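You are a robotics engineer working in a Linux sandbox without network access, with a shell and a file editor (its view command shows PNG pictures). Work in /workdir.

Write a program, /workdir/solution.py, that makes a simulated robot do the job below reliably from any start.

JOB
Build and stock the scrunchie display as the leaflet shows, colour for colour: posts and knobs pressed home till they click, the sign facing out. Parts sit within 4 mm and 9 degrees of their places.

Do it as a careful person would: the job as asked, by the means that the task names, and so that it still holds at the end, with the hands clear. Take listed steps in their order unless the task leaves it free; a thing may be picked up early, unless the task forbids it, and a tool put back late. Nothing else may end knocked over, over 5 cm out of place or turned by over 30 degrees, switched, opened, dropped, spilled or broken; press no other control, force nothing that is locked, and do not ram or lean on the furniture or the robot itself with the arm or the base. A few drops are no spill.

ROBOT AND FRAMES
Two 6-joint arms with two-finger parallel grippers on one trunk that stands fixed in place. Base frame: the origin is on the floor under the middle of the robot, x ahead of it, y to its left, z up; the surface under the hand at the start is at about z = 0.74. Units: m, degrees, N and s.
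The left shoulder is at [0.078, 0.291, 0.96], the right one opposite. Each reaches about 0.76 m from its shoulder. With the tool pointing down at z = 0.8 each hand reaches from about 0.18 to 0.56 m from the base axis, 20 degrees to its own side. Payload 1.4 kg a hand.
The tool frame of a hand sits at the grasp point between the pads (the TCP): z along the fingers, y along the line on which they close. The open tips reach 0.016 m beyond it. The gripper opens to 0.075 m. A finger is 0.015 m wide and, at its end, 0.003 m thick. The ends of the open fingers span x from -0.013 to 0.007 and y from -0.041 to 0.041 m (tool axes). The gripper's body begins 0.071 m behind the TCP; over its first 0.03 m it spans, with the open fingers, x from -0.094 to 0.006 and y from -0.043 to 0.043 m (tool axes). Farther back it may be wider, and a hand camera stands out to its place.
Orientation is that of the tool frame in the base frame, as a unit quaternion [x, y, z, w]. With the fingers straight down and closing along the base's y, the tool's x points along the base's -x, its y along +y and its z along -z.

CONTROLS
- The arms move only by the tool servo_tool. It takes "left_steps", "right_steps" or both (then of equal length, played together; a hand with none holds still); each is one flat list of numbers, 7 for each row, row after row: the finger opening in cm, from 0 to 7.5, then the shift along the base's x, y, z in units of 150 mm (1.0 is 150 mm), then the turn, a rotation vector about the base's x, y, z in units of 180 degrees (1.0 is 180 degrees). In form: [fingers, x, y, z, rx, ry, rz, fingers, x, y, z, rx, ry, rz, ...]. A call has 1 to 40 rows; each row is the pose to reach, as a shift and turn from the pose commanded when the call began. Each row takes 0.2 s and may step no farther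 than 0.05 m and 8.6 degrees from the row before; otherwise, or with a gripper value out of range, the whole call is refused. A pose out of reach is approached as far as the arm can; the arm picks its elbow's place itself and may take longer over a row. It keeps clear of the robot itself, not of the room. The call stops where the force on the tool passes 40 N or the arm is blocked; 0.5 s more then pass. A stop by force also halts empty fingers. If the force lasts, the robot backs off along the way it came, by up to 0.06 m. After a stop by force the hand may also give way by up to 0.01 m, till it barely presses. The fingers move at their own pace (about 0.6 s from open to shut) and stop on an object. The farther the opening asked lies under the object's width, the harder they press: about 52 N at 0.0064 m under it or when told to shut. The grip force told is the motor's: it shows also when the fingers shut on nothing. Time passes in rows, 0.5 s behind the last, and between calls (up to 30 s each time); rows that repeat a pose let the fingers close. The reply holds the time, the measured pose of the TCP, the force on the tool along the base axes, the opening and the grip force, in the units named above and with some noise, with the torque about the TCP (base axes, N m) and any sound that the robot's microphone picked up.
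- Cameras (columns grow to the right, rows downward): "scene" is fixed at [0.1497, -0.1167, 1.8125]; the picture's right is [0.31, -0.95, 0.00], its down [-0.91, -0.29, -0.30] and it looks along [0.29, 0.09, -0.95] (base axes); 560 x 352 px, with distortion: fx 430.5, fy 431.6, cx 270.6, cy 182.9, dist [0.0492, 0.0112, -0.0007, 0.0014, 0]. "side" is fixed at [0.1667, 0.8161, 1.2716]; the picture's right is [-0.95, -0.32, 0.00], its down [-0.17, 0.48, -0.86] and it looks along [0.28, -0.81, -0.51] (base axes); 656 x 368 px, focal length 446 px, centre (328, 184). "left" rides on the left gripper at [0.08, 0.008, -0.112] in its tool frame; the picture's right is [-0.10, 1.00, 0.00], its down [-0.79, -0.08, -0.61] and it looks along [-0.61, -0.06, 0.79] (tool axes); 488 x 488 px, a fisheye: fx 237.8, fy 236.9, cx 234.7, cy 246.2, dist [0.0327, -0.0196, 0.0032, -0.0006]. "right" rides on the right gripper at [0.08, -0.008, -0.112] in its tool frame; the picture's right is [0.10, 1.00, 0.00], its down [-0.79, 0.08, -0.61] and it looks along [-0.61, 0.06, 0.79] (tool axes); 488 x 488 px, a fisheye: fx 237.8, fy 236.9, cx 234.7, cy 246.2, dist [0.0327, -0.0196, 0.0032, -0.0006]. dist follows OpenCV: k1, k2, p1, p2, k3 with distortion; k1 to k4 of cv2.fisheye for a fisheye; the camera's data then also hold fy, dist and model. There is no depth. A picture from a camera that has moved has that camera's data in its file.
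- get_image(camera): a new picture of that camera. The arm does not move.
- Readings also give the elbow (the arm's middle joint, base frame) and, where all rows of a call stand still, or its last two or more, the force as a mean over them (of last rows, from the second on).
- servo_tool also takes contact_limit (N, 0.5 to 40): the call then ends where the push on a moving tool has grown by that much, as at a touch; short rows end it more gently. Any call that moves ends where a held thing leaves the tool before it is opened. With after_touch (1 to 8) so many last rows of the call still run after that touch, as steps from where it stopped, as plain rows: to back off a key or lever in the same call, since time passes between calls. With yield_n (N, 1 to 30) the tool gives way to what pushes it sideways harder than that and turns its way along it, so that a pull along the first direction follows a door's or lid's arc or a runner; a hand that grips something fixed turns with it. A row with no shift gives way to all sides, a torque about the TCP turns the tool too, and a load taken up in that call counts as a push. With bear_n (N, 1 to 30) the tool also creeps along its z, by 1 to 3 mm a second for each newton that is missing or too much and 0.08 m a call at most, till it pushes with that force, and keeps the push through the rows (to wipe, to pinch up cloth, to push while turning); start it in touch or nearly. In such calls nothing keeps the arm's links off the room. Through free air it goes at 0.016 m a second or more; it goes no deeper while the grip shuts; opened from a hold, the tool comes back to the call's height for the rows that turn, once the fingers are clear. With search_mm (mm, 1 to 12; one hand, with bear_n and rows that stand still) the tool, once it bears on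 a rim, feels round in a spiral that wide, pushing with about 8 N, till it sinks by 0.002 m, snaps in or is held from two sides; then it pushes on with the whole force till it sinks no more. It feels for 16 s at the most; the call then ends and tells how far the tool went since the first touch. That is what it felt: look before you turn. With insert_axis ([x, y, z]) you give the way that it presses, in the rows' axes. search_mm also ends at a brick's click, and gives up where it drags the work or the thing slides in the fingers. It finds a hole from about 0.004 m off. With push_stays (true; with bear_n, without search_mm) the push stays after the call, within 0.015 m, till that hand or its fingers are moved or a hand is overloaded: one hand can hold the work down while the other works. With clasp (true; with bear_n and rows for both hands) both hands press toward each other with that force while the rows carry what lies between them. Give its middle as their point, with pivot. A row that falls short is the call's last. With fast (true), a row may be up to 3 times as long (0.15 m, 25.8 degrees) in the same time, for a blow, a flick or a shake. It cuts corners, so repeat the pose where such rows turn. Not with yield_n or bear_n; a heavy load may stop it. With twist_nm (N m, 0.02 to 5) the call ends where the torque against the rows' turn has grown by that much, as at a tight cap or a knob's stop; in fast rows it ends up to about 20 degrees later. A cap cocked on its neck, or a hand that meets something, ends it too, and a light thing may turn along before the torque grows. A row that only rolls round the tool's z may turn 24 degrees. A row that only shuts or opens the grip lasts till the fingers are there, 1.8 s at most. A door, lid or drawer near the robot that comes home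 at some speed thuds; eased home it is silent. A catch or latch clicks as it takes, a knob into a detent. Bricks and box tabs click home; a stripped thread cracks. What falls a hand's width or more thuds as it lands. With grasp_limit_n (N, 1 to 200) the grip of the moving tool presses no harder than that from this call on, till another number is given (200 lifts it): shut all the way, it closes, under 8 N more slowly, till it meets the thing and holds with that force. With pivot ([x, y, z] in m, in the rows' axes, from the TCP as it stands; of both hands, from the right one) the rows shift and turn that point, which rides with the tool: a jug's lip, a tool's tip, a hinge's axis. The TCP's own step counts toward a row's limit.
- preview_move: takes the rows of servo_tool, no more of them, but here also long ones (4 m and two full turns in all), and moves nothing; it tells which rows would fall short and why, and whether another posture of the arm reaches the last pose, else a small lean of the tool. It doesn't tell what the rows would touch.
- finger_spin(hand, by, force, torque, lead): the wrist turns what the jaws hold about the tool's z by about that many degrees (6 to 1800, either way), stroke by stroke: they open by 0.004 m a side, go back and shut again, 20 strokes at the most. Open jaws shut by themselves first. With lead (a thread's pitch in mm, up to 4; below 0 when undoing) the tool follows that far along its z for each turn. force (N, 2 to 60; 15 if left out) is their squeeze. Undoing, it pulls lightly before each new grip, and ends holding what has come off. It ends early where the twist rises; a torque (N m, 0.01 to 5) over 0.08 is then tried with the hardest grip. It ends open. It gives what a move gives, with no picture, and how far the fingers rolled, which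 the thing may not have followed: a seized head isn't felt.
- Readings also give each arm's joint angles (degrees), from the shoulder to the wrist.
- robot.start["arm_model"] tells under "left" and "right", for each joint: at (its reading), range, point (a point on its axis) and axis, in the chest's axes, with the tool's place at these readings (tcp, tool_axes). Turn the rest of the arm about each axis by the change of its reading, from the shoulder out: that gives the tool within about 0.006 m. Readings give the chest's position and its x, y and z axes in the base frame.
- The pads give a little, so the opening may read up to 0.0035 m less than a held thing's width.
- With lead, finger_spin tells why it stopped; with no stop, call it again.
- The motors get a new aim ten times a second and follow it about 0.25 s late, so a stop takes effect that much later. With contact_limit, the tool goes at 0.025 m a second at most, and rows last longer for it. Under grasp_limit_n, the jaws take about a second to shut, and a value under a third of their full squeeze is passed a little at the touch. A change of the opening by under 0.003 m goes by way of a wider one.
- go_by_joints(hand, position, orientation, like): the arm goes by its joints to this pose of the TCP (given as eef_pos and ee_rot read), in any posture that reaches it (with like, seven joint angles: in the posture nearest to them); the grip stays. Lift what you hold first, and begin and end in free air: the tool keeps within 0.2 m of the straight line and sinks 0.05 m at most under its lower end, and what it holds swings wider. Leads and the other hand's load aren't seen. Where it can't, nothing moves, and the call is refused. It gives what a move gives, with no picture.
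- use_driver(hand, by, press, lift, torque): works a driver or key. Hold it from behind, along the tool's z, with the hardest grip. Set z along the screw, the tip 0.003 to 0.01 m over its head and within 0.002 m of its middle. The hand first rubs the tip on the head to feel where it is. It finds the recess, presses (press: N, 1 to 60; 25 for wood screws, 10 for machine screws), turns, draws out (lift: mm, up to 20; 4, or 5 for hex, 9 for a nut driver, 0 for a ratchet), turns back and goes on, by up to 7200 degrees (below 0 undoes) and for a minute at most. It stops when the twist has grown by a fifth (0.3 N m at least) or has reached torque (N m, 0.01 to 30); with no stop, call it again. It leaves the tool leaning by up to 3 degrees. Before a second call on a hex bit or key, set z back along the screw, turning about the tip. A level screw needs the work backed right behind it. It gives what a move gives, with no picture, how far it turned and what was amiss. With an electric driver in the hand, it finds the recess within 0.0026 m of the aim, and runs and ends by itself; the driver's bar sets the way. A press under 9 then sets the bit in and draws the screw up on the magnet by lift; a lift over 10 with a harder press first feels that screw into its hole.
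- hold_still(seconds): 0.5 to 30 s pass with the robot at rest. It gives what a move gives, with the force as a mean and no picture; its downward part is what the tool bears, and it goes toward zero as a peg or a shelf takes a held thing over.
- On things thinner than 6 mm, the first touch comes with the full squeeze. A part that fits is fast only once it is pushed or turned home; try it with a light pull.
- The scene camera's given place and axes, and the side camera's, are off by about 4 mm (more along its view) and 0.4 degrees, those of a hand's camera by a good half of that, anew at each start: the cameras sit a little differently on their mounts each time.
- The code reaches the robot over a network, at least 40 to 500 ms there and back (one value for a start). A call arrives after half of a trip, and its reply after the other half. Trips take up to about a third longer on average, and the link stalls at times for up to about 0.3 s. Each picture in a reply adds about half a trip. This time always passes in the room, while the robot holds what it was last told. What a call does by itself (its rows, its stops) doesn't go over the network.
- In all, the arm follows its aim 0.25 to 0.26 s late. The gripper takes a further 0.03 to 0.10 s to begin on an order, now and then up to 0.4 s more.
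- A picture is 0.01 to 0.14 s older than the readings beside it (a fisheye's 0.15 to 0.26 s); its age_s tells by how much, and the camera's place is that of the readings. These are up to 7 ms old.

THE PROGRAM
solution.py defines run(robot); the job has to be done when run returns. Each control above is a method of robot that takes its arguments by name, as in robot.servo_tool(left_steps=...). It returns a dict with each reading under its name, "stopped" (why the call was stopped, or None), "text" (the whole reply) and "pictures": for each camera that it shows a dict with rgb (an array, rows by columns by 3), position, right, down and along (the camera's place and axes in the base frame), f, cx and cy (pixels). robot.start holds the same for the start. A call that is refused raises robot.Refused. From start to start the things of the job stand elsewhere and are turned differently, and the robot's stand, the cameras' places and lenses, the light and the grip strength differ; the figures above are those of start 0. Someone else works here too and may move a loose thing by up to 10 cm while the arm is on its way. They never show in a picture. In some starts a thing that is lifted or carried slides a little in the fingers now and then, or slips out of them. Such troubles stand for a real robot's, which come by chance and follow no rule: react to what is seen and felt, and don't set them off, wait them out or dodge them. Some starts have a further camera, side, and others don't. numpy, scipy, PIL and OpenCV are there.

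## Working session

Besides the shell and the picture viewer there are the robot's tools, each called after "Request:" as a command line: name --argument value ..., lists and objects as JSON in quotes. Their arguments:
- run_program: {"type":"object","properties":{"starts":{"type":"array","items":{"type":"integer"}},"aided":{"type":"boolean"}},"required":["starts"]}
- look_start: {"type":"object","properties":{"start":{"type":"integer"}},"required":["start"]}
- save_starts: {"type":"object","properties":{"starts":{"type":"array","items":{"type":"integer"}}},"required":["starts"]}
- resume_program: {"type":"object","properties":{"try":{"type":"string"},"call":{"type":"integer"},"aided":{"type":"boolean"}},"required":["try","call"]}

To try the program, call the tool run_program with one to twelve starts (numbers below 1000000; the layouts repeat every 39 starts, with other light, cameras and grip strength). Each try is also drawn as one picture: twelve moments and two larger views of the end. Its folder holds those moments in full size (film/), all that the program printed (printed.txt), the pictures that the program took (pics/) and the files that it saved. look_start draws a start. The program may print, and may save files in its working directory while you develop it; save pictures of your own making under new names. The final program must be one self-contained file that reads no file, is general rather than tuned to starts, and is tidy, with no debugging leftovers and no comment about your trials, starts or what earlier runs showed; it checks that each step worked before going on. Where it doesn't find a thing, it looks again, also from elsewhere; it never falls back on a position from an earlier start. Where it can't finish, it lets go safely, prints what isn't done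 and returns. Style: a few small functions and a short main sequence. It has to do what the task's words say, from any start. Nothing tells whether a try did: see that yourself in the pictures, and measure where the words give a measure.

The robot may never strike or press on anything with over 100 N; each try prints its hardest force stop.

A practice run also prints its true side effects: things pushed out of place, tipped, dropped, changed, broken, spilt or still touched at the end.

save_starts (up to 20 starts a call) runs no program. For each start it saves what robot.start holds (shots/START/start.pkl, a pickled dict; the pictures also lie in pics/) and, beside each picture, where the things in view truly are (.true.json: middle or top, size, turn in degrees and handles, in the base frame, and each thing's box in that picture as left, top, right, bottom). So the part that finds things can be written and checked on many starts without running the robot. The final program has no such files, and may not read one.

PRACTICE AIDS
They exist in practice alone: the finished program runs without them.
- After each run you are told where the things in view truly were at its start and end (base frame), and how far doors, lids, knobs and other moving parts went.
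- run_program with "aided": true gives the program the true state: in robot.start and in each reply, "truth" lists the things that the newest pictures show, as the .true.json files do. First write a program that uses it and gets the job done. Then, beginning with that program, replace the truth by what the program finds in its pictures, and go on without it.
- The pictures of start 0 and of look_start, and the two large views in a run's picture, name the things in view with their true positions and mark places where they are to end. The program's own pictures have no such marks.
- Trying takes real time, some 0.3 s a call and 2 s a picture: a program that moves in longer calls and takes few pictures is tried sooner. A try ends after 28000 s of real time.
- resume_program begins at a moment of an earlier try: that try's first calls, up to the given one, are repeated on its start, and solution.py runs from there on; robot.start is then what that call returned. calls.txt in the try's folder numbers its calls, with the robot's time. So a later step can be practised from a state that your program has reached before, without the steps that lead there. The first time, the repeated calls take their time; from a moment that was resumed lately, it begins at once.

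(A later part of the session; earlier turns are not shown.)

```bash
cd /workdir; cat src/d2_find.py src/e1_move.py
```

```text
# ---------------------------------------------------------------- finding things

# Colours as warmth, greenness and brightness (logarithms), counted from the mat's colour in the same picture.
TINT = np.array([[1, 0, -1], [-0.5, 1, -0.5], [1 / 3, 1 / 3, 1 / 3]], np.float32)
RING_TINTS = {"pink": (0.36, -0.24, -0.25), "gold": (1.05, 0.24, -0.48), "green": (0.32, 0.1, -0.75),
              "cream": (0.21, -0.01, -0.08), "teal": (-1.0, 0.4, -0.6), "red": (1.1, -0.7, -0.9)}
WALNUT, PALE_WOOD = (0.48, -0.075, -0.8), (0.44, 0.02, -0.1)
CELL = 0.002


def ramp(values, low, high):
    return np.float32(np.clip((values - low) / (high - low), 0, 1))


def tints_of(picture):
    return np.log(picture["rgb"].astype(np.float32) + 12) @ TINT.T


def unlike(tints, tint, shade=0.3):
    """Distance between colours; about 1 is the spread of one material under changing light."""
    tint = np.float32(tint)
    return np.linalg.norm((tints - tint) / (np.float32([0.1, 0.04, shade]) + 0.15 * abs(tint)), axis=-1)


def lattice(*axes):
    return np.stack(np.meshgrid(*axes, indexing="ij"), -1).squeeze()


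class PlanView:
    """A picture redrawn as seen from above, for what lies at the given height."""

    def __init__(self, world, name, picture, height, centre=(0.5, 0), half=(0.4, 0.72)):
        camera, mat = world.camera(name, picture), world.where(world.one("mat"))
        hidden, tints = world.hidden(name, picture), tints_of(picture)
        page = lattice([-1], *[np.linspace(-1, 1, 6)] * 2).reshape(-1, 3) * LEAFLET_HALF
        cover(hidden, project(picture, camera, place(mat @ LEAFLET_ON_MAT, page)))
        pixels = project(picture, camera, place(mat, lattice(np.linspace(-1, 0.25, 60), np.linspace(-1, 1, 120), [1]) * MAT_HALF))
        seen = sample(tints, pixels)[sample(hidden, pixels, 1) == 0]
        seen = seen[seen[:, 0] <= np.median(seen[:, 0])]
        tints -= np.median(seen[seen[:, 2] >= np.median(seen[:, 2])], 0)

        self.points = lattice(*[np.arange(mid - reach, mid + reach, CELL) for mid, reach in zip(centre, half)], [height])
        pixels, local = project(picture, camera, self.points), place(inverse(mat), self.points)
        self.tints, self.shows = sample(tints, pixels), np.float32(sample(hidden, pixels, 1) == 0)
        front, _, top = STAND_CENTRE + STAND_HALF
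        share = (top - height) / (camera[2, 3] - height)
        self.shows[self.points[..., 0] + share * (camera[0, 3] - self.points[..., 0]) < (front if share < 1 else 0)] = 0
        self.on_mat = np.all(abs(local[..., :2]) < MAT_HALF[:2], -1)
        self.on_table = (local[..., 0] > -MAT_HALF[0] - 0.015) & (unit(camera[:3, 3] - self.points)[..., 2] > 0.6)
        self.bare = ramp(np.where(self.on_mat, unlike(self.tints, (0, 0, -0.15), 0.5), unlike(self.tints, PALE_WOOD, 0.5)), 2, 1.2)

    def at(self, image, points):
        return sample(image, (points[None, :, 1::-1] - self.points[0, 0, 1::-1]) / CELL)[0]

    def likeness(self, tint):
        return ramp(unlike(self.tints, tint), 2.2, 1.2)

    def around(self, image, radius, count=16):
        """For every cell, the values on a circle round it."""
        return np.stack([cv2.warpAffine(image, np.float32([[1, 0, -y], [0, 1, -x]]), image.shape[1::-1])
                         for x, y, _ in spokes(count) * radius / CELL])

    def peaks(self, score, least, radius):
        """The scores and cells, best first, where the score peaks and a thing of this radius is in full view."""
        whole = cv2.erode(self.shows, np.ones((int(1.6 * radius / CELL) | 1,) * 2)) * self.on_table
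        score = cv2.GaussianBlur(score, (0, 0), 1.0)
        top = (score > least) & (whole > 0) & (score >= cv2.dilate(score, np.ones((int(2 * radius / CELL) | 1,) * 2)))
        return sorted(((score[cell], cell) for cell in zip(*np.nonzero(top))), reverse=True)

    def best_pose(self, score, patches, yaws):
        """Where, and how well, a pattern of weighted rectangles (centre, half sizes, weight) fits a score."""
        reach = max(np.linalg.norm(np.abs(centre) + half) for centre, half, _ in patches) // CELL + 1
        cells, fits = lattice(*[np.arange(-reach, reach + 1) * CELL] * 2), []
        for yaw in yaws:
            masks = [np.all(abs(cells @ turn(Z, yaw)[:2, :2] - centre) < half, -1) for centre, half, _ in patches]
            kernel = np.float32(sum(patch[2] * mask / mask.sum() for patch, mask in zip(patches, masks)))
            fit = cv2.filter2D((score - 0.5) * self.shows, -1, kernel, borderType=cv2.BORDER_CONSTANT)
            fits.append((fit.max(), pose(self.points.reshape(-1, 3)[fit.argmax()], turn(Z, yaw))))
        return max(fits, key=lambda entry: entry[0])


def block_pattern(half, rim):
    """A rectangle against the band round it; a perfect fit scores 1."""
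    inner, outer = np.prod(half[:2]), np.prod(half[:2] + rim)
    return [((0, 0), half[:2], 1 + inner / (outer - inner)), ((0, 0), half[:2] + rim, -outer / (outer - inner))]


def find_mat(view):
    """The mat lies along the table's near edge: wood beside it, and none on it or beyond that edge."""
    near, side = MAT_HALF[:2]
    patches = [(RACK_ON_MAT[:2, 3], RACK_HALF[1::-1], 0.6)]
    for way in (1, -1):
        patches += [((0.12 - near, way * (side + 0.015)), (0.13, 0.015), 0.5), ((0.12 - near, way * (side - 0.015)), (0.13, 0.015), -0.5),
                    ((0.02 - near, way * (side + 0.04)), (0.03, 0.04), 0.25), ((-0.04 - near, way * (side + 0.04)), (0.03, 0.04), -0.25),
                    (RACK_ON_MAT[:2, 3] + [0.028 * way, 0], (0.01, RACK_HALF[0]), -0.3)]
    wood = ramp(view.tints[..., 0], 0.18, 0.32) * ramp(view.tints[..., 2], -0.7, -0.4)
    return view.best_pose(wood, patches, np.arange(-6, 6.1, 1.5))


def find_plinth(view):
    """The plinth is the large block of dark wood; its slot and holes tell its front from its back."""
    fit, frame = view.best_pose(view.likeness(WALNUT), block_pattern(PLINTH_HALF, 0.015), np.arange(0, 180, 4))
    dark = np.array([[x, HOLE_Y, 0] for x in HOLE_X.values()] + [[x, SLOT_Y, 0] for x in np.linspace(-0.035, 0.035, 5)])
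    depth = cv2.erode(view.tints[..., 2], np.ones((5, 5)))
    return fit, min((frame, frame @ pose(rotation=turn(Z, 180))), key=lambda way: view.at(depth, place(way, dark)).sum())


def find_rings(view):
    """Scrunchies: pleats all the way round, one colour, a hole, and bare ground about them."""
    slopes = np.dstack([cv2.Sobel(view.tints[..., 2], -1, *order, scale=1 / 8) for order in ((0, 1), (1, 0))])
    pleats = abs(np.einsum("kijc,kc->kij", view.around(slopes, 0.0175, 36), np.float32(np.cross(Z, spokes(36))[:, :2])))
    pleats = np.sort(pleats.reshape(6, 6, *view.shows.shape).mean(1), 0)[:3].mean(0)
    weights = np.float32([1, 2.5, 0.5])
    soft = cv2.GaussianBlur(view.tints, (0, 0), 1.0) * weights
    tube = view.around(soft, 0.018)
    tint = tube.mean(0)
    mottle = np.linalg.norm((tube - tint)[..., :2], axis=-1).mean(0)
    rim = np.sort(np.linalg.norm(view.around(soft, 0.034) - tint, axis=-1), 0)[2:8].mean(0)
    score = np.sqrt(pleats) * (rim + 0.3 * np.linalg.norm(soft - tint, axis=-1)) / (mottle + 0.1)
    misfits = np.stack([unlike(tint / weights, known) for known in RING_TINTS.values()], -1)
    score *= ramp(view.around(view.bare, 0.038).mean(0), 0.3, 0.75) * ramp(misfits.min(-1), 3, 1.5)
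    return [(sure, view.points[cell], "ring", list(RING_TINTS)[misfits[cell].argmin()])
            for sure, cell in view.peaks(score, 0.2, RING_R)]


def find_knobs(view):
    """Knobs: small round patches of dark wood that stand out from the ground on every side."""
    soft = cv2.GaussianBlur(view.tints, (0, 0), 1.0)
    inside = view.around(soft, 0.007).mean(0)
    outside = view.around(soft, 0.02)
    rim = np.sort(outside[..., 2] - inside[..., 2] + abs(outside[..., 0] - inside[..., 0]), 0)[1:6].mean(0)
    score = ramp(rim, 0.1, 0.7) * view.around(view.likeness(WALNUT), 0.0095).mean(0)
    score *= ramp(view.around(view.bare, 0.022).mean(0), 0.3, 0.7)
    return [(sure, view.points[cell], "knob", None) for sure, cell in view.peaks(score, 0.3, KNOB_R)]


def find_clutter(view):
    """Poses and half sizes of the larger things that stand on the table beside the mat."""
    other = np.uint8((view.bare < 0.5) & (view.shows > 0) & view.on_table & ~view.on_mat)
    other = cv2.morphologyEx(cv2.morphologyEx(other, cv2.MORPH_CLOSE, np.ones((5, 5))), cv2.MORPH_OPEN, np.ones((29, 29)))
    boxes = [cv2.minAreaRect(shape) for shape in cv2.findContours(other, cv2.RETR_EXTERNAL, cv2.CHAIN_APPROX_SIMPLE)[0]]
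    return [(pose(view.points[round(row), round(column)] * [1, 1, 0] + TABLE_Z * Z, turn(Z, -angle)),
             np.array([long * CELL / 2, wide * CELL / 2, 0.025])) for (column, row), (wide, long), angle in boxes]


# ---------------------------------------------------------------- moving

class Setback(Exception):
    """A step did not work; it may be tried again."""


def play(world, arm, path, **options):
    """Runs one row for each set of joint angles, leading every joint by what its friction holds it back."""
    last, start = arm.joints, arm.command
    lead, rows = joints_for(arm.side, start)[0] - last, []
    for joints in path:
        lead, last = np.clip(lead + 8 * (joints - last), -FRICTION, FRICTION), joints
        before, arm.command = arm.command, forward(arm.side, joints + lead)[0]
        way = twist_between(before, arm.command)
        count = 1 + int(np.max(np.linalg.norm(way.reshape(2, 3), axis=1) / [0.048, 0.145]))
        for k in range(1, count + 1):
            step = twist_between(start, nudged(before, way * k / count))
            rows += [100 * arm.grip, *step[:3] / 0.15, *step[3:] / np.pi]
    return servo(world, arm, rows, **options)


def servo(world, arm, rows, **options):
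    reply = world.call("servo_tool", **{arm.name + "_steps": [float(value) for value in rows]}, **options)
    if reply["stopped"] or "commanded pose is now the measured" in reply["text"]:
        arm.command = arm.read_tool
    return reply


def stay(world, arm, count=1, **options):
    return servo(world, arm, [100 * arm.grip, 0, 0, 0, 0, 0, 0] * count, **options)


def set_grip(world, arm, opening, **options):
    arm.grip = opening
    return stay(world, arm, 2, **options)


def glide(world, arm, *goals, step=0.015, **options):
    """Goes in straight lines through the goals, and slows down before each."""
    tools = [arm.tool()]
    for goal in goals:
        start, way = tools[-1], twist_between(tools[-1], goal)
        count = 1 + int(max(np.linalg.norm(way[:3]) / step, np.linalg.norm(way[3:]) / 0.08))
        tools += [nudged(start, way * min(1, k / (count + 0.3))) for k in range(1, count + 3)]
    return play(world, arm, arm.joints_for(np.array(tools[1:]))[0], **options)


def arrive(world, arm, goal, tolerance=0.0015, tries=3):
    """Takes out what the joints' friction has left between the tool and its goal."""
    aim = goal
    for _ in range(tries):
        miss = twist_between(arm.tool(), goal)
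        if np.linalg.norm(miss * [1, 1, 0.7, 0.05, 0.05, 0.05]) < tolerance:
            return
        aim = nudged(aim, 0.7 * miss)
        glide(world, arm, aim)


def come_down(world, arm, target):
    """Comes down to where the readings should be target, with every joint arriving from the same side each time,
    so that what friction leaves of a miss is the same each time too."""
    path = joints_for(arm.side, pose(np.linspace(0.01, 0, 5)[:, None] * Z) @ target)[0]
    aside = path[0] + np.where(path[0] - path[-1] < -0.001, -0.5, 0.5)
    play(world, arm, [(arm.joints + path[0]) / 2, path[0], aside, aside, *path, path[-1]])


def bear_down(world, arm, depth, force):
    """Goes straight down by depth, pushes there till the push has grown by force, and eases off again."""
    drops = np.arange(1, min(38, (depth + 0.002 * force) / 0.003)) * 0.003
    if not play(world, arm, joints_for(arm.side, pose(-drops[:, None] * Z) @ arm.read_tool)[0], contact_limit=force)["stopped"]:
        play(world, arm, [arm.joints])


def joint_line(arm, start, end):
    """Evenly spaced joint angles from start to end, close enough to be rows."""
    tools = forward(arm.side, np.linspace(start, end, 9))[0]
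    pace = max(np.max(abs(np.linalg.norm(twist_between(a, b).reshape(2, 3), axis=1)) / [0.034, 0.11])
               for a, b in zip(tools, tools[1:]))
    return np.linspace(start, end, 2 + int(8 * pace))[1:]


def route(world, arm, goal):
    """Joint angles along a short way to the goal that keeps well clear of everything."""
    def joints(tool):
        return np.clip(arm.joints_for(tool)[0], JOINT_LOW + 3, JOINT_HIGH - 3)

    def raised(tool, height):
        inward = (arm_base(arm.side) - tool[:3, 3]) * [1, 1, 0]
        inward *= max(0, 1 - 0.5 / np.linalg.norm(inward)) * np.clip((height - 0.9) / 0.1, 0, 1)
        return joints(shifted(tool, inward + max(0, height - tool[2, 3]) * Z))

    start, ways = arm.tool(), []
    for height in (0, 0.83, 0.86, 0.89, 0.92, 0.95, 0.98, 1.02):
        stops = [arm.joints, raised(start, height), raised(goal, height), joints(goal)]
        way = np.vstack([joint_line(arm, a, b) for a, b in zip(stops, stops[1:])])
        fine = np.vstack([way, (way[1:] + way[:-1]) / 2])
        room = gaps(world, arm, fine, arm.opening, world.load(arm)).min(1)
        places = arm.tools_at(fine)[:, :3, 3]
        away = np.min([np.linalg.norm((places - end[:3, 3])[:, :2], axis=1) for end in (start, goal)], 0)
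        ways.append((np.min(room - np.minimum(0.4 * away, 0.025)), way))
        if ways[-1][0] > 0:
            break
    margin, way = max(ways, key=lambda entry: entry[0])
    if margin < -0.02:
        raise Setback("no free way for the arm")
    return way


def travel(world, arm, goal):
    way = route(world, arm, goal)
    for part in np.array_split(way, 1 + len(way) // 24):
        stopped = play(world, arm, [*part, part[-1]])["stopped"]
        if stopped or np.linalg.norm(arm.read_tool[:3, 3] - forward(arm.side, part[-1])[0][:3, 3]) > 0.03:
            raise Setback(f"the {arm.name} arm stopped on its way: {stopped}")


def park(world, arm):
    if not parked(arm):
        travel(world, arm, parking(arm))
```

```bash
cd /workdir; cat src/e2_watch.py src/f_job.py
```

```text
# ---------------------------------------------------------------- keeping track of the things

def resting_pose(world, kind, point):
    """How a loose part lies at this place: on the mat, on the table or, for a ring, leaning on the mat's edge."""
    mat = world.where(world.one("mat"))
    aside = place(inverse(mat), point)[1]
    beyond = abs(aside) - MAT_HALF[1]
    if kind == "knob":
        return pose([*point[:2], (MAT_Z if beyond < 0.003 else TABLE_Z) + KNOB_HALF])
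    lean = np.interp(beyond, [-0.005, 0.004, 0.012, 0.022, 0.03], [0, 29, 22, 16, 0])
    height = np.interp(beyond, [0, 0.022, 0.03], [MAT_Z, TABLE_Z + 0.005, TABLE_Z]) + RING_HALF
    return pose([*point[:2], height], mat[:3, :3] @ turn(X, -np.sign(aside) * lean))


def loose_parts(world):
    return [thing for thing in world.things if thing.kind in ("ring", "knob") and not thing.parent]


def sightings(world, view):
    """The rings and knobs in a view that are no piece of something else, the surest first."""
    taken = [(*thing.solid(world.where(thing)), 0.01) for thing in world.things
             if thing.kind in ("rack", "holder", "clutter", "plinth") or thing.kind == "sign" and not thing.held]
    found = []
    for sure, point, kind, label in sorted(find_rings(view) + find_knobs(view), key=lambda seen: -seen[0]):
        if all(distance_to(point, *shape) > gap for *shape, gap in taken):
            taken.append((pose(point), HALF_SIZES[kind], True, HALF_SIZES["knob"][0] - 0.005))
            found.append((sure, point, kind, label))
    return found


def notice(world, name, picture, **region):
    """Brings the list of loose rings and knobs up to date with what a picture shows."""
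    view, known = PlanView(world, name, picture, MAT_Z + 0.009, **region), loose_parts(world)
    for sure, point, kind, label in sightings(world, view):
        same = [thing for thing in known if thing.kind == kind and np.linalg.norm((world.where(thing)[:3, 3] - point)[:2]) < 0.025]
        thing = same[0] if same else world.add(kind, pose(point), spread(0), label)
        if same:
            known.remove(thing)
        if not same or np.linalg.norm((world.where(thing)[:3, 3] - point)[:2]) > 0.012:
            world.put(thing, resting_pose(world, kind, point), spread(0.004, 0.001))
        if sure > thing.sure:
            thing.sure, thing.label = sure, label
    for thing in known:
        if view.at(view.shows * view.on_table, world.where(thing)[:3, 3] + spokes(12) * (thing.half[0] + 0.014)).min() > 0.99:
            world.remove(thing)


def picture_from(world, name):
    world.call("hold_still", seconds=0.5)
    return world.call("get_image", camera=name)["pictures"][name]


def look(world, arm, *things):
    """Takes a picture with the hand's camera and refines the estimates of the arm and of these things."""
    picture = picture_from(world, arm.name)
    world.belief.restart((arm.name, "wobble"), spread(0.0008, 0.0008, 0.2, 0.2))
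    world.match(arm.name, picture, [None, world.one("mat"), world.one("plinth"), world.one("rack")])
    if things:
        world.match(arm.name, picture, things)
    return picture


def overview(world):
    for arm in world.arms.values():
        park(world, arm)
    return picture_from(world, "scene")


def find_fixtures(world):
    """Finds the mat, the plinth, the rack and what stands beside the mat, from above."""
    mat = world.add("mat", pose([0.6, 0, MAT_Z - MAT_HALF[2]]), spread(0))
    picture, near = overview(world), dict(centre=(0.43, 0), half=(0.31, 0.68))
    mat_fit, frame = find_mat(PlanView(world, "scene", picture, MAT_Z, **near))
    world.put(mat, shifted(frame, -MAT_HALF * Z), spread(0.01, 0, 1.5))
    plinth_fit, frame = find_plinth(PlanView(world, "scene", picture, PLINTH_Z, **near))
    plinth = world.add("plinth", shifted(frame, -PLINTH_HALF * Z), spread(0.01, 0, 3))
    if mat_fit < 0.7 or plinth_fit < 0.4:
        raise Setback("the mat and the plinth are not to be seen")
    world.match("scene", picture, [mat, plinth])
    rack = world.add("rack", world.where(mat) @ RACK_ON_MAT, spread(0.005, 0, 1))
    world.add("sign", SIGN_BY_RACK, spread(0.001, 0.0005, 0.5, 0.5), parent=rack)
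    world.add("holder", shifted(SIGN_BY_RACK, (SIGN_SUNK - SIGN_HALF - HOLDER_HALF) * Z), spread(0), parent=rack)
    for frame, half in find_clutter(PlanView(world, "scene", picture, TABLE_Z + 0.01)):
        world.add("clutter", frame, spread(0), half=half)
    notice(world, "scene", picture)


def vantage(world, arm, point, height, swing):
    """A comfortable tool pose at this height from which the hand's camera has a point in the middle of its picture."""
    heading = np.degrees(np.arctan2(*(point - arm_base(arm.side))[1::-1]))
    yaws, tilts = lattice(heading + swing + np.arange(-40, 41, 10), np.arange(0, 41, 10)).reshape(-1, 2).T
    rotations = tool_rotation(yaws, tilts)
    sight = rotations @ unit(np.array([-0.3, 0, 1]))
    tools = pose(point - sight * (point[2] - height) / sight[:, 2:], rotations)
    joints, spare = arm.joints_for(tools)
    room = gaps(world, arm, joints, WIDEST).min(1)
    return tools[np.argmax(np.minimum(spare, 12) + 1000 * np.minimum(room, 0.04) - abs(yaws - heading - swing) / 10 - tilts / 15)]


def tell_posts(world, arm, picture):
    """For each seat of the rack and each length of post: how far up the seat's post has the colour of its foot."""
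    rack, camera, heights = world.where(world.one("rack")), arm.camera(), np.arange(0.005, 0.09, 0.001)
    across = unit(np.cross(Z, place(inverse(rack), camera[:3, 3])))
    shafts = lattice(RACK_SEATS, [0], heights + RACK_HALF[2])[:, :, None] + np.outer([-0.0055, 0, 0.0055], across)
    pixels = project(picture, camera, place(rack, shafts)).reshape(len(RACK_SEATS), -1, 2)
    tints = sample(tints_of(picture), pixels).reshape(shafts.shape)
    shows = sample(world.hidden(arm.name, picture), pixels, 1).reshape(shafts.shape[:-1]) == 0
    foot = np.median(tints[:, heights < 0.04], 1, keepdims=True)
    wood = np.mean((ramp(np.linalg.norm((tints - foot) / [0.1, 0.04, 0.3], axis=-1), 2, 1) - 0.5) * shows, -1)
    return np.stack([wood[:, heights < length - TENON - PEG].sum(1) for length in POST_LENGTH.values()], 1)


def get_bearings(world):
    """Each hand looks at the mat, the plinth and the rack, to learn where it truly is and which post stands where."""
    mat, plinth, rack = (world.where(world.one(kind)) for kind in ("mat", "plinth", "rack"))
    votes = 0
    for arm in world.arms.values():
        for point, height, swing in ((place(mat, [-0.13, 0.17 * arm.side, 0]), 0.96, 0), (plinth[:3, 3], 0.94, 30 * arm.side),
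                                     (plinth[:3, 3], 0.92, -30 * arm.side), (rack[:3, 3] + 0.07 * Z, 0.93, 25 * arm.side)):
            travel(world, arm, vantage(world, arm, point, height, swing))
            picture = look(world, arm)
        votes = votes + tell_posts(world, arm, picture)
        park(world, arm)
    order = max(permutations(range(3)), key=lambda order: votes[range(3), order].sum())
    for x, k in zip(RACK_SEATS, order):
        world.add("post", pose([x, 0, RACK_HALF[2]]), spread(0.001, 0.0005, 0, 0.5), list(POST_LENGTH)[k], world.one("rack"))


# ---------------------------------------------------------------- the job

STACKS = {"short": ("pink", "green"), "tall": ("green", "cream", "pink", "gold"), "medium": ("gold", "green", "cream")}


def steps():
    """The leaflet's steps in order: the kind of part, its label, the post it belongs to and its seat on the plinth."""
    def on(post, height):
        return pose([HOLE_X[post], HOLE_Y, PLINTH_HALF[2] + height])

    yield from (("post", post, post, on(post, 0)) for post in STACKS)
    yield from (("ring", stack[layer], post, on(post, (2 * layer + 1) * RING_HALF))
                for layer in range(4) for post, stack in STACKS.items() if layer < len(stack))
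    yield from (("knob", None, post, on(post, POST_LENGTH[post] - TENON - PEG + KNOB_HALF)) for post in STACKS)
    yield "sign", None, None, pose([0, SLOT_Y, PLINTH_HALF[2] + SIGN_HALF[2] - SIGN_SUNK])


NOSE = {"post": TENON, "ring": RING_HALF, "knob": KNOB_HALF, "sign": SIGN_HALF[2]}
GRIPPED = np.r_[0.0008, 0.0006, 0.0008, np.radians([0.7, 0.7, 0.7])]
SLIDING = np.r_[0.004, 0.0006, 0.004, np.radians([1, 5, 1])]
PUSH = {"post": (17, 28), "knob": (17, 28), "sign": (7, 12)}
SEEN = 0.55


def entry(kind, post, seat):
    """How far above its seat a part is just clear of what it goes into or over."""
    if kind == "ring":
        return PLINTH_HALF[2] + POST_LENGTH[post] - TENON + RING_HALF - seat[2, 3]
    return {"post": TENON, "knob": PEG, "sign": SIGN_SUNK}[kind]


def other_arm(world, arm):
    return next(other for other in world.arms.values() if other is not arm)


def check_grip(world, arm):
    part = world.load(arm)
    if abs(arm.opening - WIDTH[part.kind]) > 0.003 + 0.07 * WIDTH[part.kind]:
        world.remove(part)
        raise Setback(f"the {part.kind} is not in the hand as it should be")


def look_at_load(world, arm):
    """Makes sure that the part is still held, and sees how it lies in the fingers, in which it may have slid."""
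    part = world.load(arm)
    check_grip(world, arm)
    picture = look(world, arm)
    world.put(part, part.frame, SLIDING, arm)
    world.match(arm.name, picture, [part])
    before, after = (part.corners(inverse(arm.mount) @ frame) for frame in (part.frame, world.own_pose(part)))
    slid = np.linalg.norm(np.cross(after - before, unit(before)), axis=1).max() > 0.003
    world.put(part, world.own_pose(part) if slid else part.frame, GRIPPED, arm)
    world.match(arm.name, picture, [part])


def take(world, move):
    """Looks closely at a part, grips it and lifts it."""
    part, arm = move.thing, move.arm
    planned = world.where(part)

    def aim(height):
        return shifted(world.where(part) @ move.turn @ move.hold, height * Z)

    park(world, other_arm(world, arm))
    arm.grip = WIDEST
    travel(world, arm, aim(HOVER))
    world.belief.loosen(part, spread(0.001 if part.parent else 0.003))
    picture = look(world, arm, part)
    if part.support < SEEN and not part.parent:
        notice(world, arm.name, picture, centre=planned[:2, 3], half=(0.16, 0.16))
        raise Setback(f"the {part.kind} is not where it was")
    glide(world, arm, aim(0.022))
    look(world, arm, part)
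    if part.support < SEEN - 0.1:
        raise Setback(f"the {part.kind} is not where it was")
    arm.grip = OPENING[part.kind]
    glide(world, arm, aim(0.018), aim(0), step=0.008)
    arrive(world, arm, aim(0))
    set_grip(world, arm, 0, grasp_limit_n=SQUEEZE[part.kind])
    frame = inverse(arm.tool()) @ world.where(part) @ move.turn
    frame[1, 3] = 0
    world.put(part, frame, GRIPPED, arm)
    check_grip(world, arm)
    glide(world, arm, shifted(arm.tool(), 0.035 * Z), step=0.007)
    if part.kind == "sign":
        set_grip(world, arm, 0, grasp_limit_n=30)
    look_at_load(world, arm)


def bring(world, arm, goal, rise):
    """Carries the held part to just over rise above its goal (a function).
    Returns a function that gives the tool's pose for each height of the part, and the height at which to let go."""
    part = world.load(arm)
    tools, costs = put_options(world, arm, part, goal(), rise + 0.02, inverse(world.own_pose(part))[None])
    if not np.isfinite(costs.min()):
        raise Setback(f"the hand cannot get the {part.kind} to its place")
    spin = inverse(goal()) @ tools[costs.argmin(), 0] @ world.own_pose(part)

    def aim(height):
        return shifted(goal() @ pose(rotation=spin[:3, :3]) @ inverse(world.own_pose(part)), height * Z)

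    travel(world, arm, aim(rise + 0.022))
    look_at_load(world, arm)
    return aim, spin[2, 3]


def push_in(world, arm, aim, rise):
    """Lines the part's nose up over its opening and presses it home. Where it meets the rim instead, the next
    tries go nearer to and farther from the camera, which judges that direction worst."""
    part, ready, world.clicked = world.load(arm), rise + 0.005, False
    target = forward(arm.side, arm.joints_for(aim(ready))[0])[0]

    def nose(tool):
        return tool @ world.own_pose(part) @ pose(-NOSE[part.kind] * Z)

    for farther in (0, 0.0013, -0.0013, 0.0026, -0.0026, 0.004, -0.004):
        for tries in range(3):
            come_down(world, arm, target)
            if tries == 0:
                look_at_load(world, arm)
            away = unit((nose(arm.tool()) - arm.camera())[:3, 3] * [1, 1, 0])
            miss = twist_between(shifted(nose(aim(ready)), farther * away), nose(arm.tool()))
            if np.linalg.norm(miss * [1, 1, 0.2, 0.02, 0.02, 0.04 * (part.kind == "sign")]) < 0.0008:
                break
            target = nudged(nose(target), -0.7 * miss) @ inverse(nose(pose()))
        for force in PUSH[part.kind]:
            bear_down(world, arm, nose(arm.tool())[2, 3] - nose(aim(0))[2, 3], force)
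            height = nose(arm.tool())[2, 3] - nose(aim(0))[2, 3]
            if height < 0.003 if part.kind == "sign" else world.clicked:
                return
            if height > rise - 0.003:
                break
    raise Setback(f"the {part.kind} does not go in")


def let_go(world, arm, frame, parent, rise):
    """Opens the fingers, draws the hand back and sees that the part has stayed in its place."""
    part = world.load(arm)
    set_grip(world, arm, min(WIDEST, arm.opening + 0.012))
    world.put(part, inverse(world.where(parent)) @ frame, spread(0.001, 0.002, 1, 1), parent)
    glide(world, arm, shifted(arm.tool(), rise * Z))
    look(world, arm, part)
    if part.support < SEEN or np.linalg.norm(world.where(part)[:3, 3] - frame[:3, 3]) > 0.005:
        raise Setback(f"the {part.kind} has not stayed in its place")


def set_down(world, arm, spot):
    aim, _ = bring(world, arm, lambda: spot, 0.005)
    glide(world, arm, aim(0), step=0.006)
    let_go(world, arm, spot, None, 0.04)


def fetch(world, kind, label, goal, rise):
    """Gets a part into a hand that can bring it to its goal, by way of a stop on the mat where that is needed."""
    for _ in range(3):
        parts = [part for part in world.all(kind, label) if not part.fitted]
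        if not parts:
            raise Setback(f"no such {kind} is to be seen")
        move = plan_move(world, parts, goal, rise + 0.02)
        if not np.isfinite(move.cost):
            break
        take(world, move)
        if move.goal is goal:
            return move.arm
        set_down(world, move.arm, move.goal)
    raise Setback(f"the {kind} is out of reach")


def fit(world, kind, label, post, seat):
    """One step of the leaflet."""
    plinth, rise = world.one("plinth"), entry(kind, post, seat)

    def goal():
        return world.where(plinth) @ seat

    arm = next((arm for arm in world.arms.values() if world.load(arm)), None) or fetch(world, kind, label, goal(), rise)
    aim, release = bring(world, arm, goal, rise)
    if kind == "ring":
        glide(world, arm, aim(rise + 0.006), step=0.008)
        look_at_load(world, arm)
        glide(world, arm, aim(rise + 0.002), aim(release + 0.002), step=0.006)
        arrive(world, arm, aim(release + 0.001))
    else:
        push_in(world, arm, aim, rise)
    let_go(world, arm, goal(), plinth, max(rise + 0.012 - release, 0.04))


def recover(world):
    """Lifts the hands clear and, unless one still holds its part, looks over the table again."""
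    for arm in world.arms.values():
        if not parked(arm):
            arm.grip = arm.grip if world.load(arm) else min(WIDEST, arm.opening + 0.012)
            glide(world, arm, shifted(arm.tool(), 0.03 * Z))
    if not any(part.held for part in world.things):
        notice(world, "scene", overview(world))


def attempt(world, action, *arguments):
    for tries_left in range(4, -1, -1):
        try:
            return action(world, *arguments)
        except Setback as reason:
            print("Setback:", reason)
            if not tries_left:
                raise
        recover(world)


def run(robot):
    world = World(robot)
    find_fixtures(world)
    get_bearings(world)
    for step in steps():
        attempt(world, fit, *step)
    overview(world)
```

```bash
cd /workdir/dev; cat harness.py full.py build.py ed.py tr.sh crop.py t30.py t42.py t45.py; cat ../solution.py; ls ../runs ../shots | head -80
```

```text
"""dev wrappers: log calls, snapshots and overlays"""
import re, pickle, time, os, sys, cv2, traceback, functools, numpy as np
import lib, dbg
from lib import *
np.set_printoptions(precision=4,suppress=True,linewidth=200)
S={'n':0,'truth':None,'t0':time.time(),'w':None}
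def log(*a):
    with open('trace.txt','a') as f: print(f"{S['n']:3d}",*a,file=f)
class Spy:
    def __init__(s,robot): s.r=robot; s.start=robot.start; s.Refused=robot.Refused; S['truth']=robot.start.get('truth')
    def __getattr__(s,n):
        def f(**k):
            o=getattr(s.r,n)(**k); S['n']+=1
            if o.get('truth'): S['truth']=o['truth']
            if n=='servo_tool':
                h='left' if 'left_steps' in k else 'right'; opt={a:b for a,b in k.items() if 'steps' not in a and a!='insert_axis'}
                if o.get('stopped') or 'heard' in o or opt: log('  servo',h,opt,'stopped',str(o.get('stopped'))[-75:-40],'heard',o.get('heard'),'w',o[h+'_width'],'F',o[h+'_ft_force'],[v for a,v in o.items() if 'went' in a])
                extra=[l for l in o['text'].split('\n') if not re.match(r'(time|left_|right_|chest|truth|heard|left joints|right joints)',l)]
                if extra and len(extra[0])>3 and not o.get('stopped'): log('   text',str(extra)[:300])
            return o
        return f
def near(w,t):
    T=S['truth']
    if not T or t.kind not in PARTS+('plinth',): return ''
    f=t.solid(w.where(t))[0]; key={'ring':'scrunchie','post':str(t.label)+' post','knob':'knob','sign':'sign','plinth':'plinth'}[t.kind]
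    c=[x for x in T if key in x['name']]
    if not c: return ''
    x=min(c,key=lambda x:np.linalg.norm(x['centre']-f[:3,3]))
    d=f[:3,3]-x['centre']
    if np.linalg.norm(d)>0.05: return ''
    return f"err {np.round(d*1000,1)} tilt {x['tilt']:.0f}/{np.degrees(np.arccos(min(1,f[2,2]))):.0f}"
_match=World.match
def match(w,name,pic,things):
    S['w']=w; probe=sys._getframe(1).f_code.co_name.startswith(('tell_','votes_'))
    if not probe:
        r,w.robot=w.robot,None; os.makedirs('snap',exist_ok=True); k=S['k']=S.get('k',0)+1
        if S.get('snapn')!=S['n']: S['snapn']=S['n']; pickle.dump((w,name,pic,S['truth']),open(f'snap/{S["n"]:03d}_{name}.pkl','wb'))
        w.robot=r; before={t:w.where(t) for t in things if t}; tool=w.arms[name].tool() if name in HANDS else None
    _match(w,name,pic,things)
    if probe: return
    if S.get('ovn')!=S['n']: S['ovn']=S['n']; S['ov']=[]
    S['ov']+=[t for t in things if t not in S['ov']]; os.makedirs('ov',exist_ok=True)
    cv2.imwrite(f'ov/{S["n"]:03d}_{name}.jpg',dbg.overlay(w,name,pic,[t for t in S['ov'] if t is None or t in w.things])[:,:,::-1])
    log('   ',name,dbg.fmt(twist_between(tool,w.arms[name].tool())) if tool is not None and None in things else '',*[f"{t.kind[:3]} {t.support:.2f}/{t.in_view:.1f} "+(dbg.fmt(twist_between(before[t],w.where(t)))+' '+near(w,t) if t.kind in PARTS else '') for t in things if t])
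def traced(name,show):
    f=getattr(lib,name)
    @functools.wraps(f)
    def g(*a,**k):
        o=f(*a,**k); log(name,show(o,*a,**k)); return o
    setattr(lib,name,g)
class Stop(BaseException): pass
def go(robot,main=None,limit=2):
    World.match=match
    traced('plan_move',lambda m,w,parts,goal,rise:f"{m.thing.kind} {m.thing.label} at {w.where(m.thing)[:3,3].round(3)} cost {m.cost:.1f} {m.arm.name} tilt {np.degrees(np.arctan2(-m.hold[2,0],-m.hold[2,2])):.0f} {'direct' if m.goal is goal else 'relay'}")
    traced('sightings',lambda o,*a:[f"{l or k} {s:.2f} {p[0]:.3f},{p[1]:.3f}" for s,p,k,l in o])
    def nose_log(o,w,arm,*a):
        L=sys._getframe(2).f_locals; return f"{1000*(L['nose'](arm.tool())-L['nose'](L['aim'](L['rise'])))[:3,3].round(4)} rot {np.degrees(twist_between(L['aim'](0),arm.tool())[3:]).round(1)} far {L['farther']*1000:.1f}"
    traced('come_down',nose_log); traced('bear_down',nose_log)
    traced('tell_posts',lambda o,*a:o.round(0).tolist())
    def pr(*a):
        log('PRINT',*a); print(S['n'],*a); S['bad']=S.get('bad',0)+('Setback' in a[0])
        if S['bad']>=limit: raise Stop()
    lib.print=pr
    try: (main or lib.run)(Spy(robot))
    except Stop: pass
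    except Exception: traceback.print_exc(file=sys.stdout)
    print('calls',S['n'],'real',round(time.time()-S['t0']))
def restore(robot,run,call):
    import glob
    w,name,pic,S['truth']=pickle.load(open(glob.glob(f'/workdir/runs/{run}/snap/{call:03d}_*.pkl')[0],'rb')); w.robot=robot; w.clicked=False; S['n']=call
    if name in HANDS: w.match(name,pic,[None,w.one('mat'),w.one('plinth'),w.one('rack')])
    return w,name,pic

def resume(robot,run,call,first,last=99,limit=2):
    """go on with the job from step number first"""
    def main(r):
        w,name,pic=restore(r,run,call)
        for step in list(lib.steps())[first:last]: lib.attempt(w,lib.fit,*step)
        lib.overview(w)
    go(robot,main,limit)
import sys; sys.path.insert(0,'/workdir/dev')
import harness
def run(robot): harness.go(robot)
import glob
def source(): return ''.join(open(f).read() for f in sorted(glob.glob('/workdir/src/*_*.py')))
if __name__=='__main__': open('/workdir/dev/lib.py','w').write(source())
def sub(f,a,b):
    p='/workdir/src/'+f; s=open(p).read(); assert s.count(a)==1,(f,a[:60],s.count(a)); open(p,'w').write(s.replace(a,b))
def between(f,a,b,new):
    p='/workdir/src/'+f; s=open(p).read(); i=s.index(a); j=s.index(b,i+1) if b else len(s); open(p,'w').write(s[:i]+new+s[j:])
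#!/bin/bash
# tr.sh RUN from to [pattern]
grep -v "joints allow" /workdir/runs/$1*/trace.txt | grep -v "mat .* pli" | awk -v a=$2 -v b=$3 '$1>=a && $1<=b' | grep -E "${4:-.}" | sed 's/stopped.*heard/heard/; s/  */ /g' | cut -c1-150
# zoomed crops of overlays: python crop.py x0 y0 size RUN:call ...
import sys; sys.path.insert(0,'/workdir/dev')
from geo import *
x,y,n=map(int,sys.argv[1:4]); ims=[]
for a in sys.argv[4:]:
    r,cs=a.split(':')
    for c in cs.split(','):
        f=glob.glob(f'/workdir/runs/{r}*/ov/{int(c):03d}_*.jpg')[0]; im=cv2.resize(cv2.imread(f)[y:y+n,x:x+n,::-1],(440,440),interpolation=cv2.INTER_CUBIC)
        cv2.putText(im,c,(5,20),0,0.7,(255,255,0),2); ims.append(im)
save('a',grid(ims,min(4,len(ims))))
# feasibility of direct plans on every layout, from the truth
from dbg import *
import sys,time
from multiprocessing import Pool
def job(s):
    class F: start=geo.start(s)
    w=World(F); from_truth(w,geo.truth(s)); pl=w.one('plinth'); out=[]; t0=time.time()
    pic=F.start['pictures']['scene']
    for fr,h in find_clutter(PlanView(w,'scene',pic,0.755)): w.add('clutter',fr,spread(0),half=h)
    for kind,label,post,seat in steps():
        C=[t for t in w.all(kind,label) if not t.fitted]
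        if not C: continue
        goal=w.where(pl)@seat; rise=entry(kind,post,seat)+0.02
        for leg in range(2):
            m=plan_move(w,C,goal,rise); t=m.thing; h=m.hold
            tilt=np.degrees(np.arctan2(-h[2,0],-h[2,2]))
            if not np.isfinite(m.cost): out.append(f"**{kind}{np.round(w.where(t)[:2,3],2)}**"); break
            if m.goal is goal:
                if m.cost>9: out.append(f"{kind[0]}{m.cost:.0f}{m.arm.name[0]}{tilt:.0f}")
                break
            out.append(f"relay-{kind[0]}{m.cost:.0f}"); w.put(t,m.goal,spread(0.001))
        w.put(t,seat,spread(0.0005),pl)
    return f"{s}: "+' '.join(out)+f' t{time.time()-t0:.0f}'
with Pool(2) as p:
    for o in p.map(job,[int(a) for a in sys.argv[1:]] or range(39)): print(o)
from dbg import *
import sys
np.set_printoptions(precision=1,suppress=True,linewidth=200)
s=int(sys.argv[1]); kind=sys.argv[2]; xy=np.array(eval(sys.argv[3]))
class F: start=geo.start(s)
w=World(F); from_truth(w,geo.truth(s))
for fr,h in find_clutter(PlanView(w,'scene',F.start['pictures']['scene'],0.755)): w.add('clutter',fr,spread(0),half=h)
t=min(w.all(kind),key=lambda t:np.linalg.norm(w.where(t)[:2,3]-xy)); names=['table','leaf']+[x.kind for x in w.things]+['stand']
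out=[]
for arm in w.arms.values():
  for tilt in (-30,-15,0,15,30,42,50,58):
    for yaw in range(-180,180,10):
        T=w.where(t)@pose(rotation=tool_rotation(yaw,tilt))@pose(-PAD)
        j,sp=arm.joints_for(np.array([shifted(T,h*Z) for h in (0,0.025,0.05)]))
        if sp.min()<0: continue
        g=gaps(w,arm,j,OPENING[kind]); m=g.min(0); k=np.argsort(m)[:3]
        out.append((m.min(),arm.name,tilt,yaw,round(sp.min()),[(names[i],round(m[i]*1000,1).item()) for i in k],g[:,-1]*1000))
for o in sorted(out,key=lambda o:-o[0])[:6]: print(*o[1:])
from dbg import *
ims=[]
for s in (24,35,36):
    for f in sorted(glob.glob(f'/workdir/runs/016_start{s}/snap/*.pkl'))[-6:]:
        w,name,pic,T=pickle.load(open(f,'rb')); t=max([t for t in geo.truth(s) if 'knob' in t['name']],key=lambda t:t['tilt'])
        k=min(w.all('knob'),key=lambda k:np.linalg.norm(w.where(k)[:3,3]-t['centre'])); u=project(pic,w.camera(name,pic),w.where(k)[:3,3])
        im=cv2.resize(cv2.getRectSubPix(pic['rgb'],(100,100),tuple(u)),(300,300),interpolation=cv2.INTER_CUBIC); ims.append(np.uint8(255*(im/255)**0.7))
geo.save('a',geo.grid(ims,6))
import sys; sys.path.insert(0,'/workdir/dev')
import harness, lib
from harness import *
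def main(robot):
    w=World(robot); lib.find_fixtures(w); lib.get_bearings(w)
    t=max([t for t in robot.start['truth'] if 'knob' in t['name']],key=lambda t:t['tilt']); print(t)
    k=min(w.all('knob'),key=lambda k:np.linalg.norm(w.where(k)[:3,3]-t['centre'])); c=w.where(k)[:3,3]; print(c)
    arm=w.arms['left' if c[1]>0 else 'right']
    for h,sw in ((0.83,0),(0.83,60),(0.83,-60),(0.81,110),(0.81,-110),(0.80,0)):
        travel(w,arm,vantage(w,arm,c,h,sw)); w.belief.loosen(k,spread(0.002,0.001)); look(w,arm,k)
    travel(w,arm,pose([0.28,0.2*arm.side,0.83],tool_rotation(-60*arm.side,0)))
    for d in ([-0.15,0,0],[0,0,0],[0.05,0,0],[0.1,0,0]):
        o=robot.servo_tool(**{arm.name+'_steps':sum([[7.5,*(np.array(d)*i/5/0.15),0,0,0] for i in range(1,6)],[])}); print(o[arm.name+'_eef_pos'],o['stopped'],[l for l in o['text'].split('\n') if not re.match('time|left_|right_|chest|truth',l)])
def run(robot): harness.go(robot,main)
../runs:
003_start28
004_start28
005_start7
006_start28
007_start22
008_start22
009_start39
009_start40
009_start41
009_start42
010_start40
010_start42
011_start22
011_start6
012_start6
013_start22
013_start6
014_start22
014_start28
015_start28
015_start7
016_start24
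016_start35
016_start36

../shots:
0
1
10
11
12
13
14
15
16
17
18
19
2
20
21
22
23
24
25
26
27
28
29
3
30
31
32
33
34
35
36
37
38
39
4
5
6
7
8
9
```

View /workdir/start0/pics/000_scene.png

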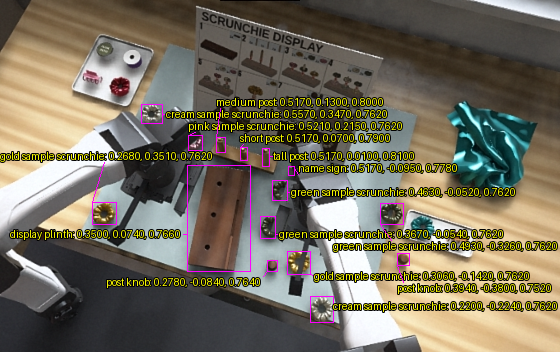

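```bash
cd /workdir; cat dev/dbg.py; for r in 015_start7 015_start28; do echo $r; grep -oE "pli [0-9.]+/[0-9.]+" runs/$r/trace.txt | awk '{split($2,a,"/"); if (a[2]>=0.2) print a[1]}' | sort -n | awk '{v[NR]=$1} END {print NR, v[1],v[2],v[3],v[5],v[10],v[int(NR/2)]}'; done; dev/tr.sh 015_start7 40 130 | cut -c1-130
```

```text
from lib import *
import geo, pickle, glob, json
def from_truth(w,T,noise=0.0,rng=np.random.default_rng(0)):
    g=lambda n:[t for t in T if t['name']==n]
    sp=np.array(g('short post')[0]['centre']); u=unit((sp-g('name sign')[0]['centre'])*[1,1,0]); R=np.array([[u[1],-u[0],0],u,Z]).T
    nz=lambda:rng.normal(size=3)*[noise,noise,0]
    mat=w.add('mat',pose(sp*[1,1,0]+R@[-0.025,-0.039,0.746]+nz(),R),spread(max(noise,0.001),0,0.5))
    t=g('display plinth')[0]; w.add('plinth',pose(t['centre']+nz(),turn(Z,t['yaw'])),spread(max(noise,0.001),0,1.5))
    rack=w.add('rack',w.where(mat)@RACK_ON_MAT,spread(max(noise,0.001),0,1.5))
    for x,l in zip(RACK_SEATS,('medium','short','tall')): w.add('post',pose([x,0,0.01]),spread(0.001),l,rack)
    w.add('sign',SIGN_BY_RACK,spread(0.002,0,1),None,rack); w.add('holder',shifted(SIGN_BY_RACK,-0.018*Z),spread(0),None,rack)
    for t in T:
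        c=np.array(t['centre'])+nz(); n=t['name']; s=spread(max(noise,0.001))
        if 'scrunchie' in n: w.add('ring',resting_pose(w,'ring',c),s,n.split()[0])
        if n=='post knob': w.add('knob',resting_pose(w,'knob',c),s)
def overlay(w,name,pic,things,z=2):
    im=cv2.resize(pic['rgb'],None,fx=z,fy=z,interpolation=cv2.INTER_CUBIC)
    for t,mask in zip(things,w.masks(name,pic,things)):
        px,n,cues,floor,_=w.edge_terms(name,pic,t); d,s,clear=find_edges(pic,mask,px,n,cues,4)
        ok=(s*np.exp(-0.5*(d/floor[:,None])**2)).sum(1)>0.15
        for u,o,c in zip(px,ok,clear):
            if abs(u).max()<2000: cv2.circle(im,(int((u[0]+.5)*z*8-4),int((u[1]+.5)*z*8-4)),9,(0,255,0) if o else (255,0,0) if c else (0,0,255),-1,cv2.LINE_AA,3)
    return im
def fmt(tw): return str(np.round(tw[:3]*1000,1))+str(np.round(np.degrees(tw[3:]),1))
015_start7
79 0.15 0.17 0.17 0.48 0.66 0.82
015_start28
75 0.65 0.65 0.70 0.71 0.78 0.83
 41 servo left {'grasp_limit_n': 200} heard None w 0.0139 F [-0.3, 0.4, -0.2] []
 44 left pos 0.80/0.6 [-1.9 0.3 1. ][ 0.1 0.3 -0. ] err [ 2.4 -8.8 0. ] tilt 0/1
 44 left pos 0.79/0.7 [-0.5 -0. 0.6][-0. 0.1 0. ] err [ 3.7 -9.1 -0.4] tilt 0/0
 47 left pos 0.68/0.7 [-1.6 0.6 1.2][-0.1 -0.2 -0. ] err [ 1.2 -7.9 1. ] tilt 1/0
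 47 left pos 0.65/0.7 [-0.4 -0.2 0.6][-0. -0. 0.] err [ 2.5 -8.8 0.4] tilt 1/0
 48 come_down [-1.5 2.3 2.2] rot [0.1 0. 0.1] far 0.0
 50 left pos 0.78/0.6 [-0.5 0.1 0.9][-0.3 -0.3 0. ] err [ 2.3 -8.6 0.3] tilt 0/0
 50 left pos 0.78/0.6 [-0.1 -0.2 0.7][-0.1 -0. 0. ] err [ 2.7 -9. 0.1] tilt 0/0
 51 come_down [ 0. -0.7 6.2] rot [ 0. 0. -0.3] far 0.0
 52 come_down [ 1.5 -0.1 5. ] rot [-0.1 -0.1 0.2] far 0.0
 53 come_down [-1.3 0.4 4.8] rot [0.3 0.1 0. ] far 0.0
 54 servo left {'contact_limit': 17} heard snap w 0.014 F [1.6, -0.1, -1.9] []
 54 bear_down [ 0.6 -0.4 -17.7] rot [-0.2 -0.6 0.1] far 0.0
 58 left pos 0.79/1.0 [ 0.3 -0.5 -0.8][-0.5 0. -0. ] err [ 2.9 -9.3 -0.8] tilt 0/0
 58 plan_move post tall at [ 0.569 -0.05 0.772] cost 1.8 left tilt 45 direct
 61 left pos 0.78/1.0 [ 0.2 -0.2 -0.5][-0.1 -0.2 0. ] err [ 2.5 -9.7 -1. ] tilt 0/0
 64 left pos 0.81/1.0 [ 0. -0. 0.2][-0.1 -0.1 -0. ] err [ 2.5 -9.7 -0.8] tilt 0/0
 68 servo left {'grasp_limit_n': 200} heard None w 0.014 F [2.1, 0.1, -0.9] []
 71 left pos 0.78/0.4 [-1.1 0.1 0.6][-0.2 0.2 -0. ] err [ 2.3 -8.9 0.2] tilt 0/0
 71 left pos 0.76/0.4 [-0.2 -0.3 0. ][-0.2 0.1 -0. ] err [ 3.1 -9.4 -0.3] tilt 0/0
 74 left pos 0.83/0.4 [ 0.1 -0.3 0.2][0.4 1.2 0. ] err [ 2.4 -8.8 0. ] tilt 1/1
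 74 left pos 0.83/0.4 [-0. -0.2 0.2][-0.2 0.3 0. ] err [ 1.7 -8.3 0.1] tilt 1/0
 75 come_down [-1.1 1.8 1.3] rot [ 0.1 0.2 -0.3] far 0.0
 77 left pos 0.82/0.4 [ 0.5 -0.8 -0.1][0.9 1.4 0. ] err [ 3.1 -10.1 -0.3] tilt 0/2
 77 left pos 0.83/0.4 [-0. -0.3 0.3][-0.1 0.2 0. ] err [ 1.8 -8.9 0. ] tilt 0/0
 78 come_down [0. 0.7 3.3] rot [ 0.1 -0.4 0.2] far 0.0
 79 come_down [ 0.7 -0.8 6.5] rot [ 0.3 0. -0.1] far 0.0
 80 come_down [-1.4 -1.4 5.6] rot [-0.4 0.3 -0.4] far 0.0
 81 servo left {'contact_limit': 17} heard snap w 0.014 F [-6.0, 4.0, 13.2] []
 81 bear_down [ -0.6 -1.2 -18.8] rot [-0.7 -0.1 -0.3] far 0.0
 85 left pos 0.82/0.8 [-0.6 0.1 0.7][ 0. -0. -0.] err [ 1.5 -8.9 0.2] tilt 0/0
 85 plan_move post medium at [0.57 0.07 0.772] cost 1.7 left tilt 35 direct
 88 left pos 0.71/1.0 [ 0.2 -0.3 0.2][-0. 0.1 0. ] err [ 3.3 -9.9 -0.1] tilt 0/0
 91 left pos 0.84/1.0 [ 0. -0.1 -0.3][-0. -0. -0.] err [ 3.3 -10. -0.4] tilt 0/0
 94 servo left {'grasp_limit_n': 200} heard None w 0.0142 F [1.6, -1.3, 0.1] []
 97 left pos 0.72/0.5 [-0.1 -0.1 1.3][0.3 1.8 0. ] err [ 3.9 -10.2 -0.5] tilt 0/2
 97 left pos 0.71/0.5 [ 0. -0.2 1.1][-0.3 0.3 0. ] err [ 3.3 -9.9 -0.7] tilt 0/1
100 left pos 0.83/0.5 [ 0.2 -0.2 1.1][-0.1 0.5 0. ] err [ 2.3 -8.5 0.3] tilt 1/1
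100 left pos 0.83/0.5 [ 0.2 -0.3 0.9][-0.2 0.1 0. ] err [ 2.1 -8.5 0.2] tilt 1/1
101 come_down [-0.7 0.7 2.6] rot [ 0. 0.2 -0.4] far 0.0
103 left pos 0.79/0.5 [-0.2 -0.1 1.2][ 0.7 1. -0. ] err [ 1.2 -9.5 0.3] tilt 0/1
103 left pos 0.77/0.5 [ 0. -0.3 1. ][ 0.1 0.1 -0. ] err [ 1.1 -9.4 0. ] tilt 0/0
104 come_down [-0.5 -0. 3.9] rot [ 0.3 -0.1 0. ] far 0.0
105 servo left {'contact_limit': 17} heard snap w 0.0142 F [-2.8, 1.4, 8.4] []
105 bear_down [ -0.2 0.3 -18.7] rot [-0. -0.4 0.1] far 0.0
109 left pos 0.81/0.9 [-0.3 -0.3 0.2][ 0. 0.1 -0. ] err [ 1.6 -9.4 -0.1] tilt 0/0
109 plan_move ring pink at [0.384 0.358 0.751] cost 4.9 left tilt 30 direct
113 sightings ['pink 1.35 0.386,0.354', 'gold 0.86 0.476,0.346']
113 left rin 0.83/1.0 [1.7 1.5 0.2][0. 0. 0.] err [ 3.7 -9.5 1.6] tilt 0/5
116 left rin 0.84/1.0 [ 0. -0. 0.][0. 0. 0.] err [ 3.8 -9.5 1.6] tilt 0/5
119 servo left {'grasp_limit_n': 8} heard None w 0.0521 F [-0.4, 0.4, -0.6] []
122 left rin 0.80/0.8 [ 0.2 0.2 -0.8][5.2 0.2 0. ] err [ 3.8 -9.9 0.9] tilt 0/0
122 left rin 0.77/0.8 [ 0.1 -0.3 -0. ][ 0.3 0.1 -0. ] err [ 3.8 -10.4 1.6] tilt 0/5
126 left pos 0.77/0.8 [ 0.3 -0.2 -0.1][ 0. -0. 0.] err [ 2.5 -10.1 -0.9] tilt 0/0
126 left rin 0.83/0.8 [-1.8 2.3 -3.2][-5.1 -3. 0. ] err [-0.9 -4.9 3.5] tilt 8/6
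126 left rin 0.81/0.8 [-0.3 -0. -0.2][-0. -0.1 0. ] err [-1.2 -4.9 3.3] tilt 8/6
129 left pos 0.84/0.6 [ 0. -0. -0.][0. 0. 0.] err [ 2.5 -10.1 -0.9] tilt 0/0
129 left rin 0.80/0.8 [ 0.3 -0.9 -0.8][-1.6 -1. 0. ] err [-1.4 -5.9 2.9] tilt 2/2
129 left rin 0.78/0.8 [-0.1 -0.1 -0.1][-0. -0.1 0. ] err [-1.8 -5. 3.7] tilt 2/0
```

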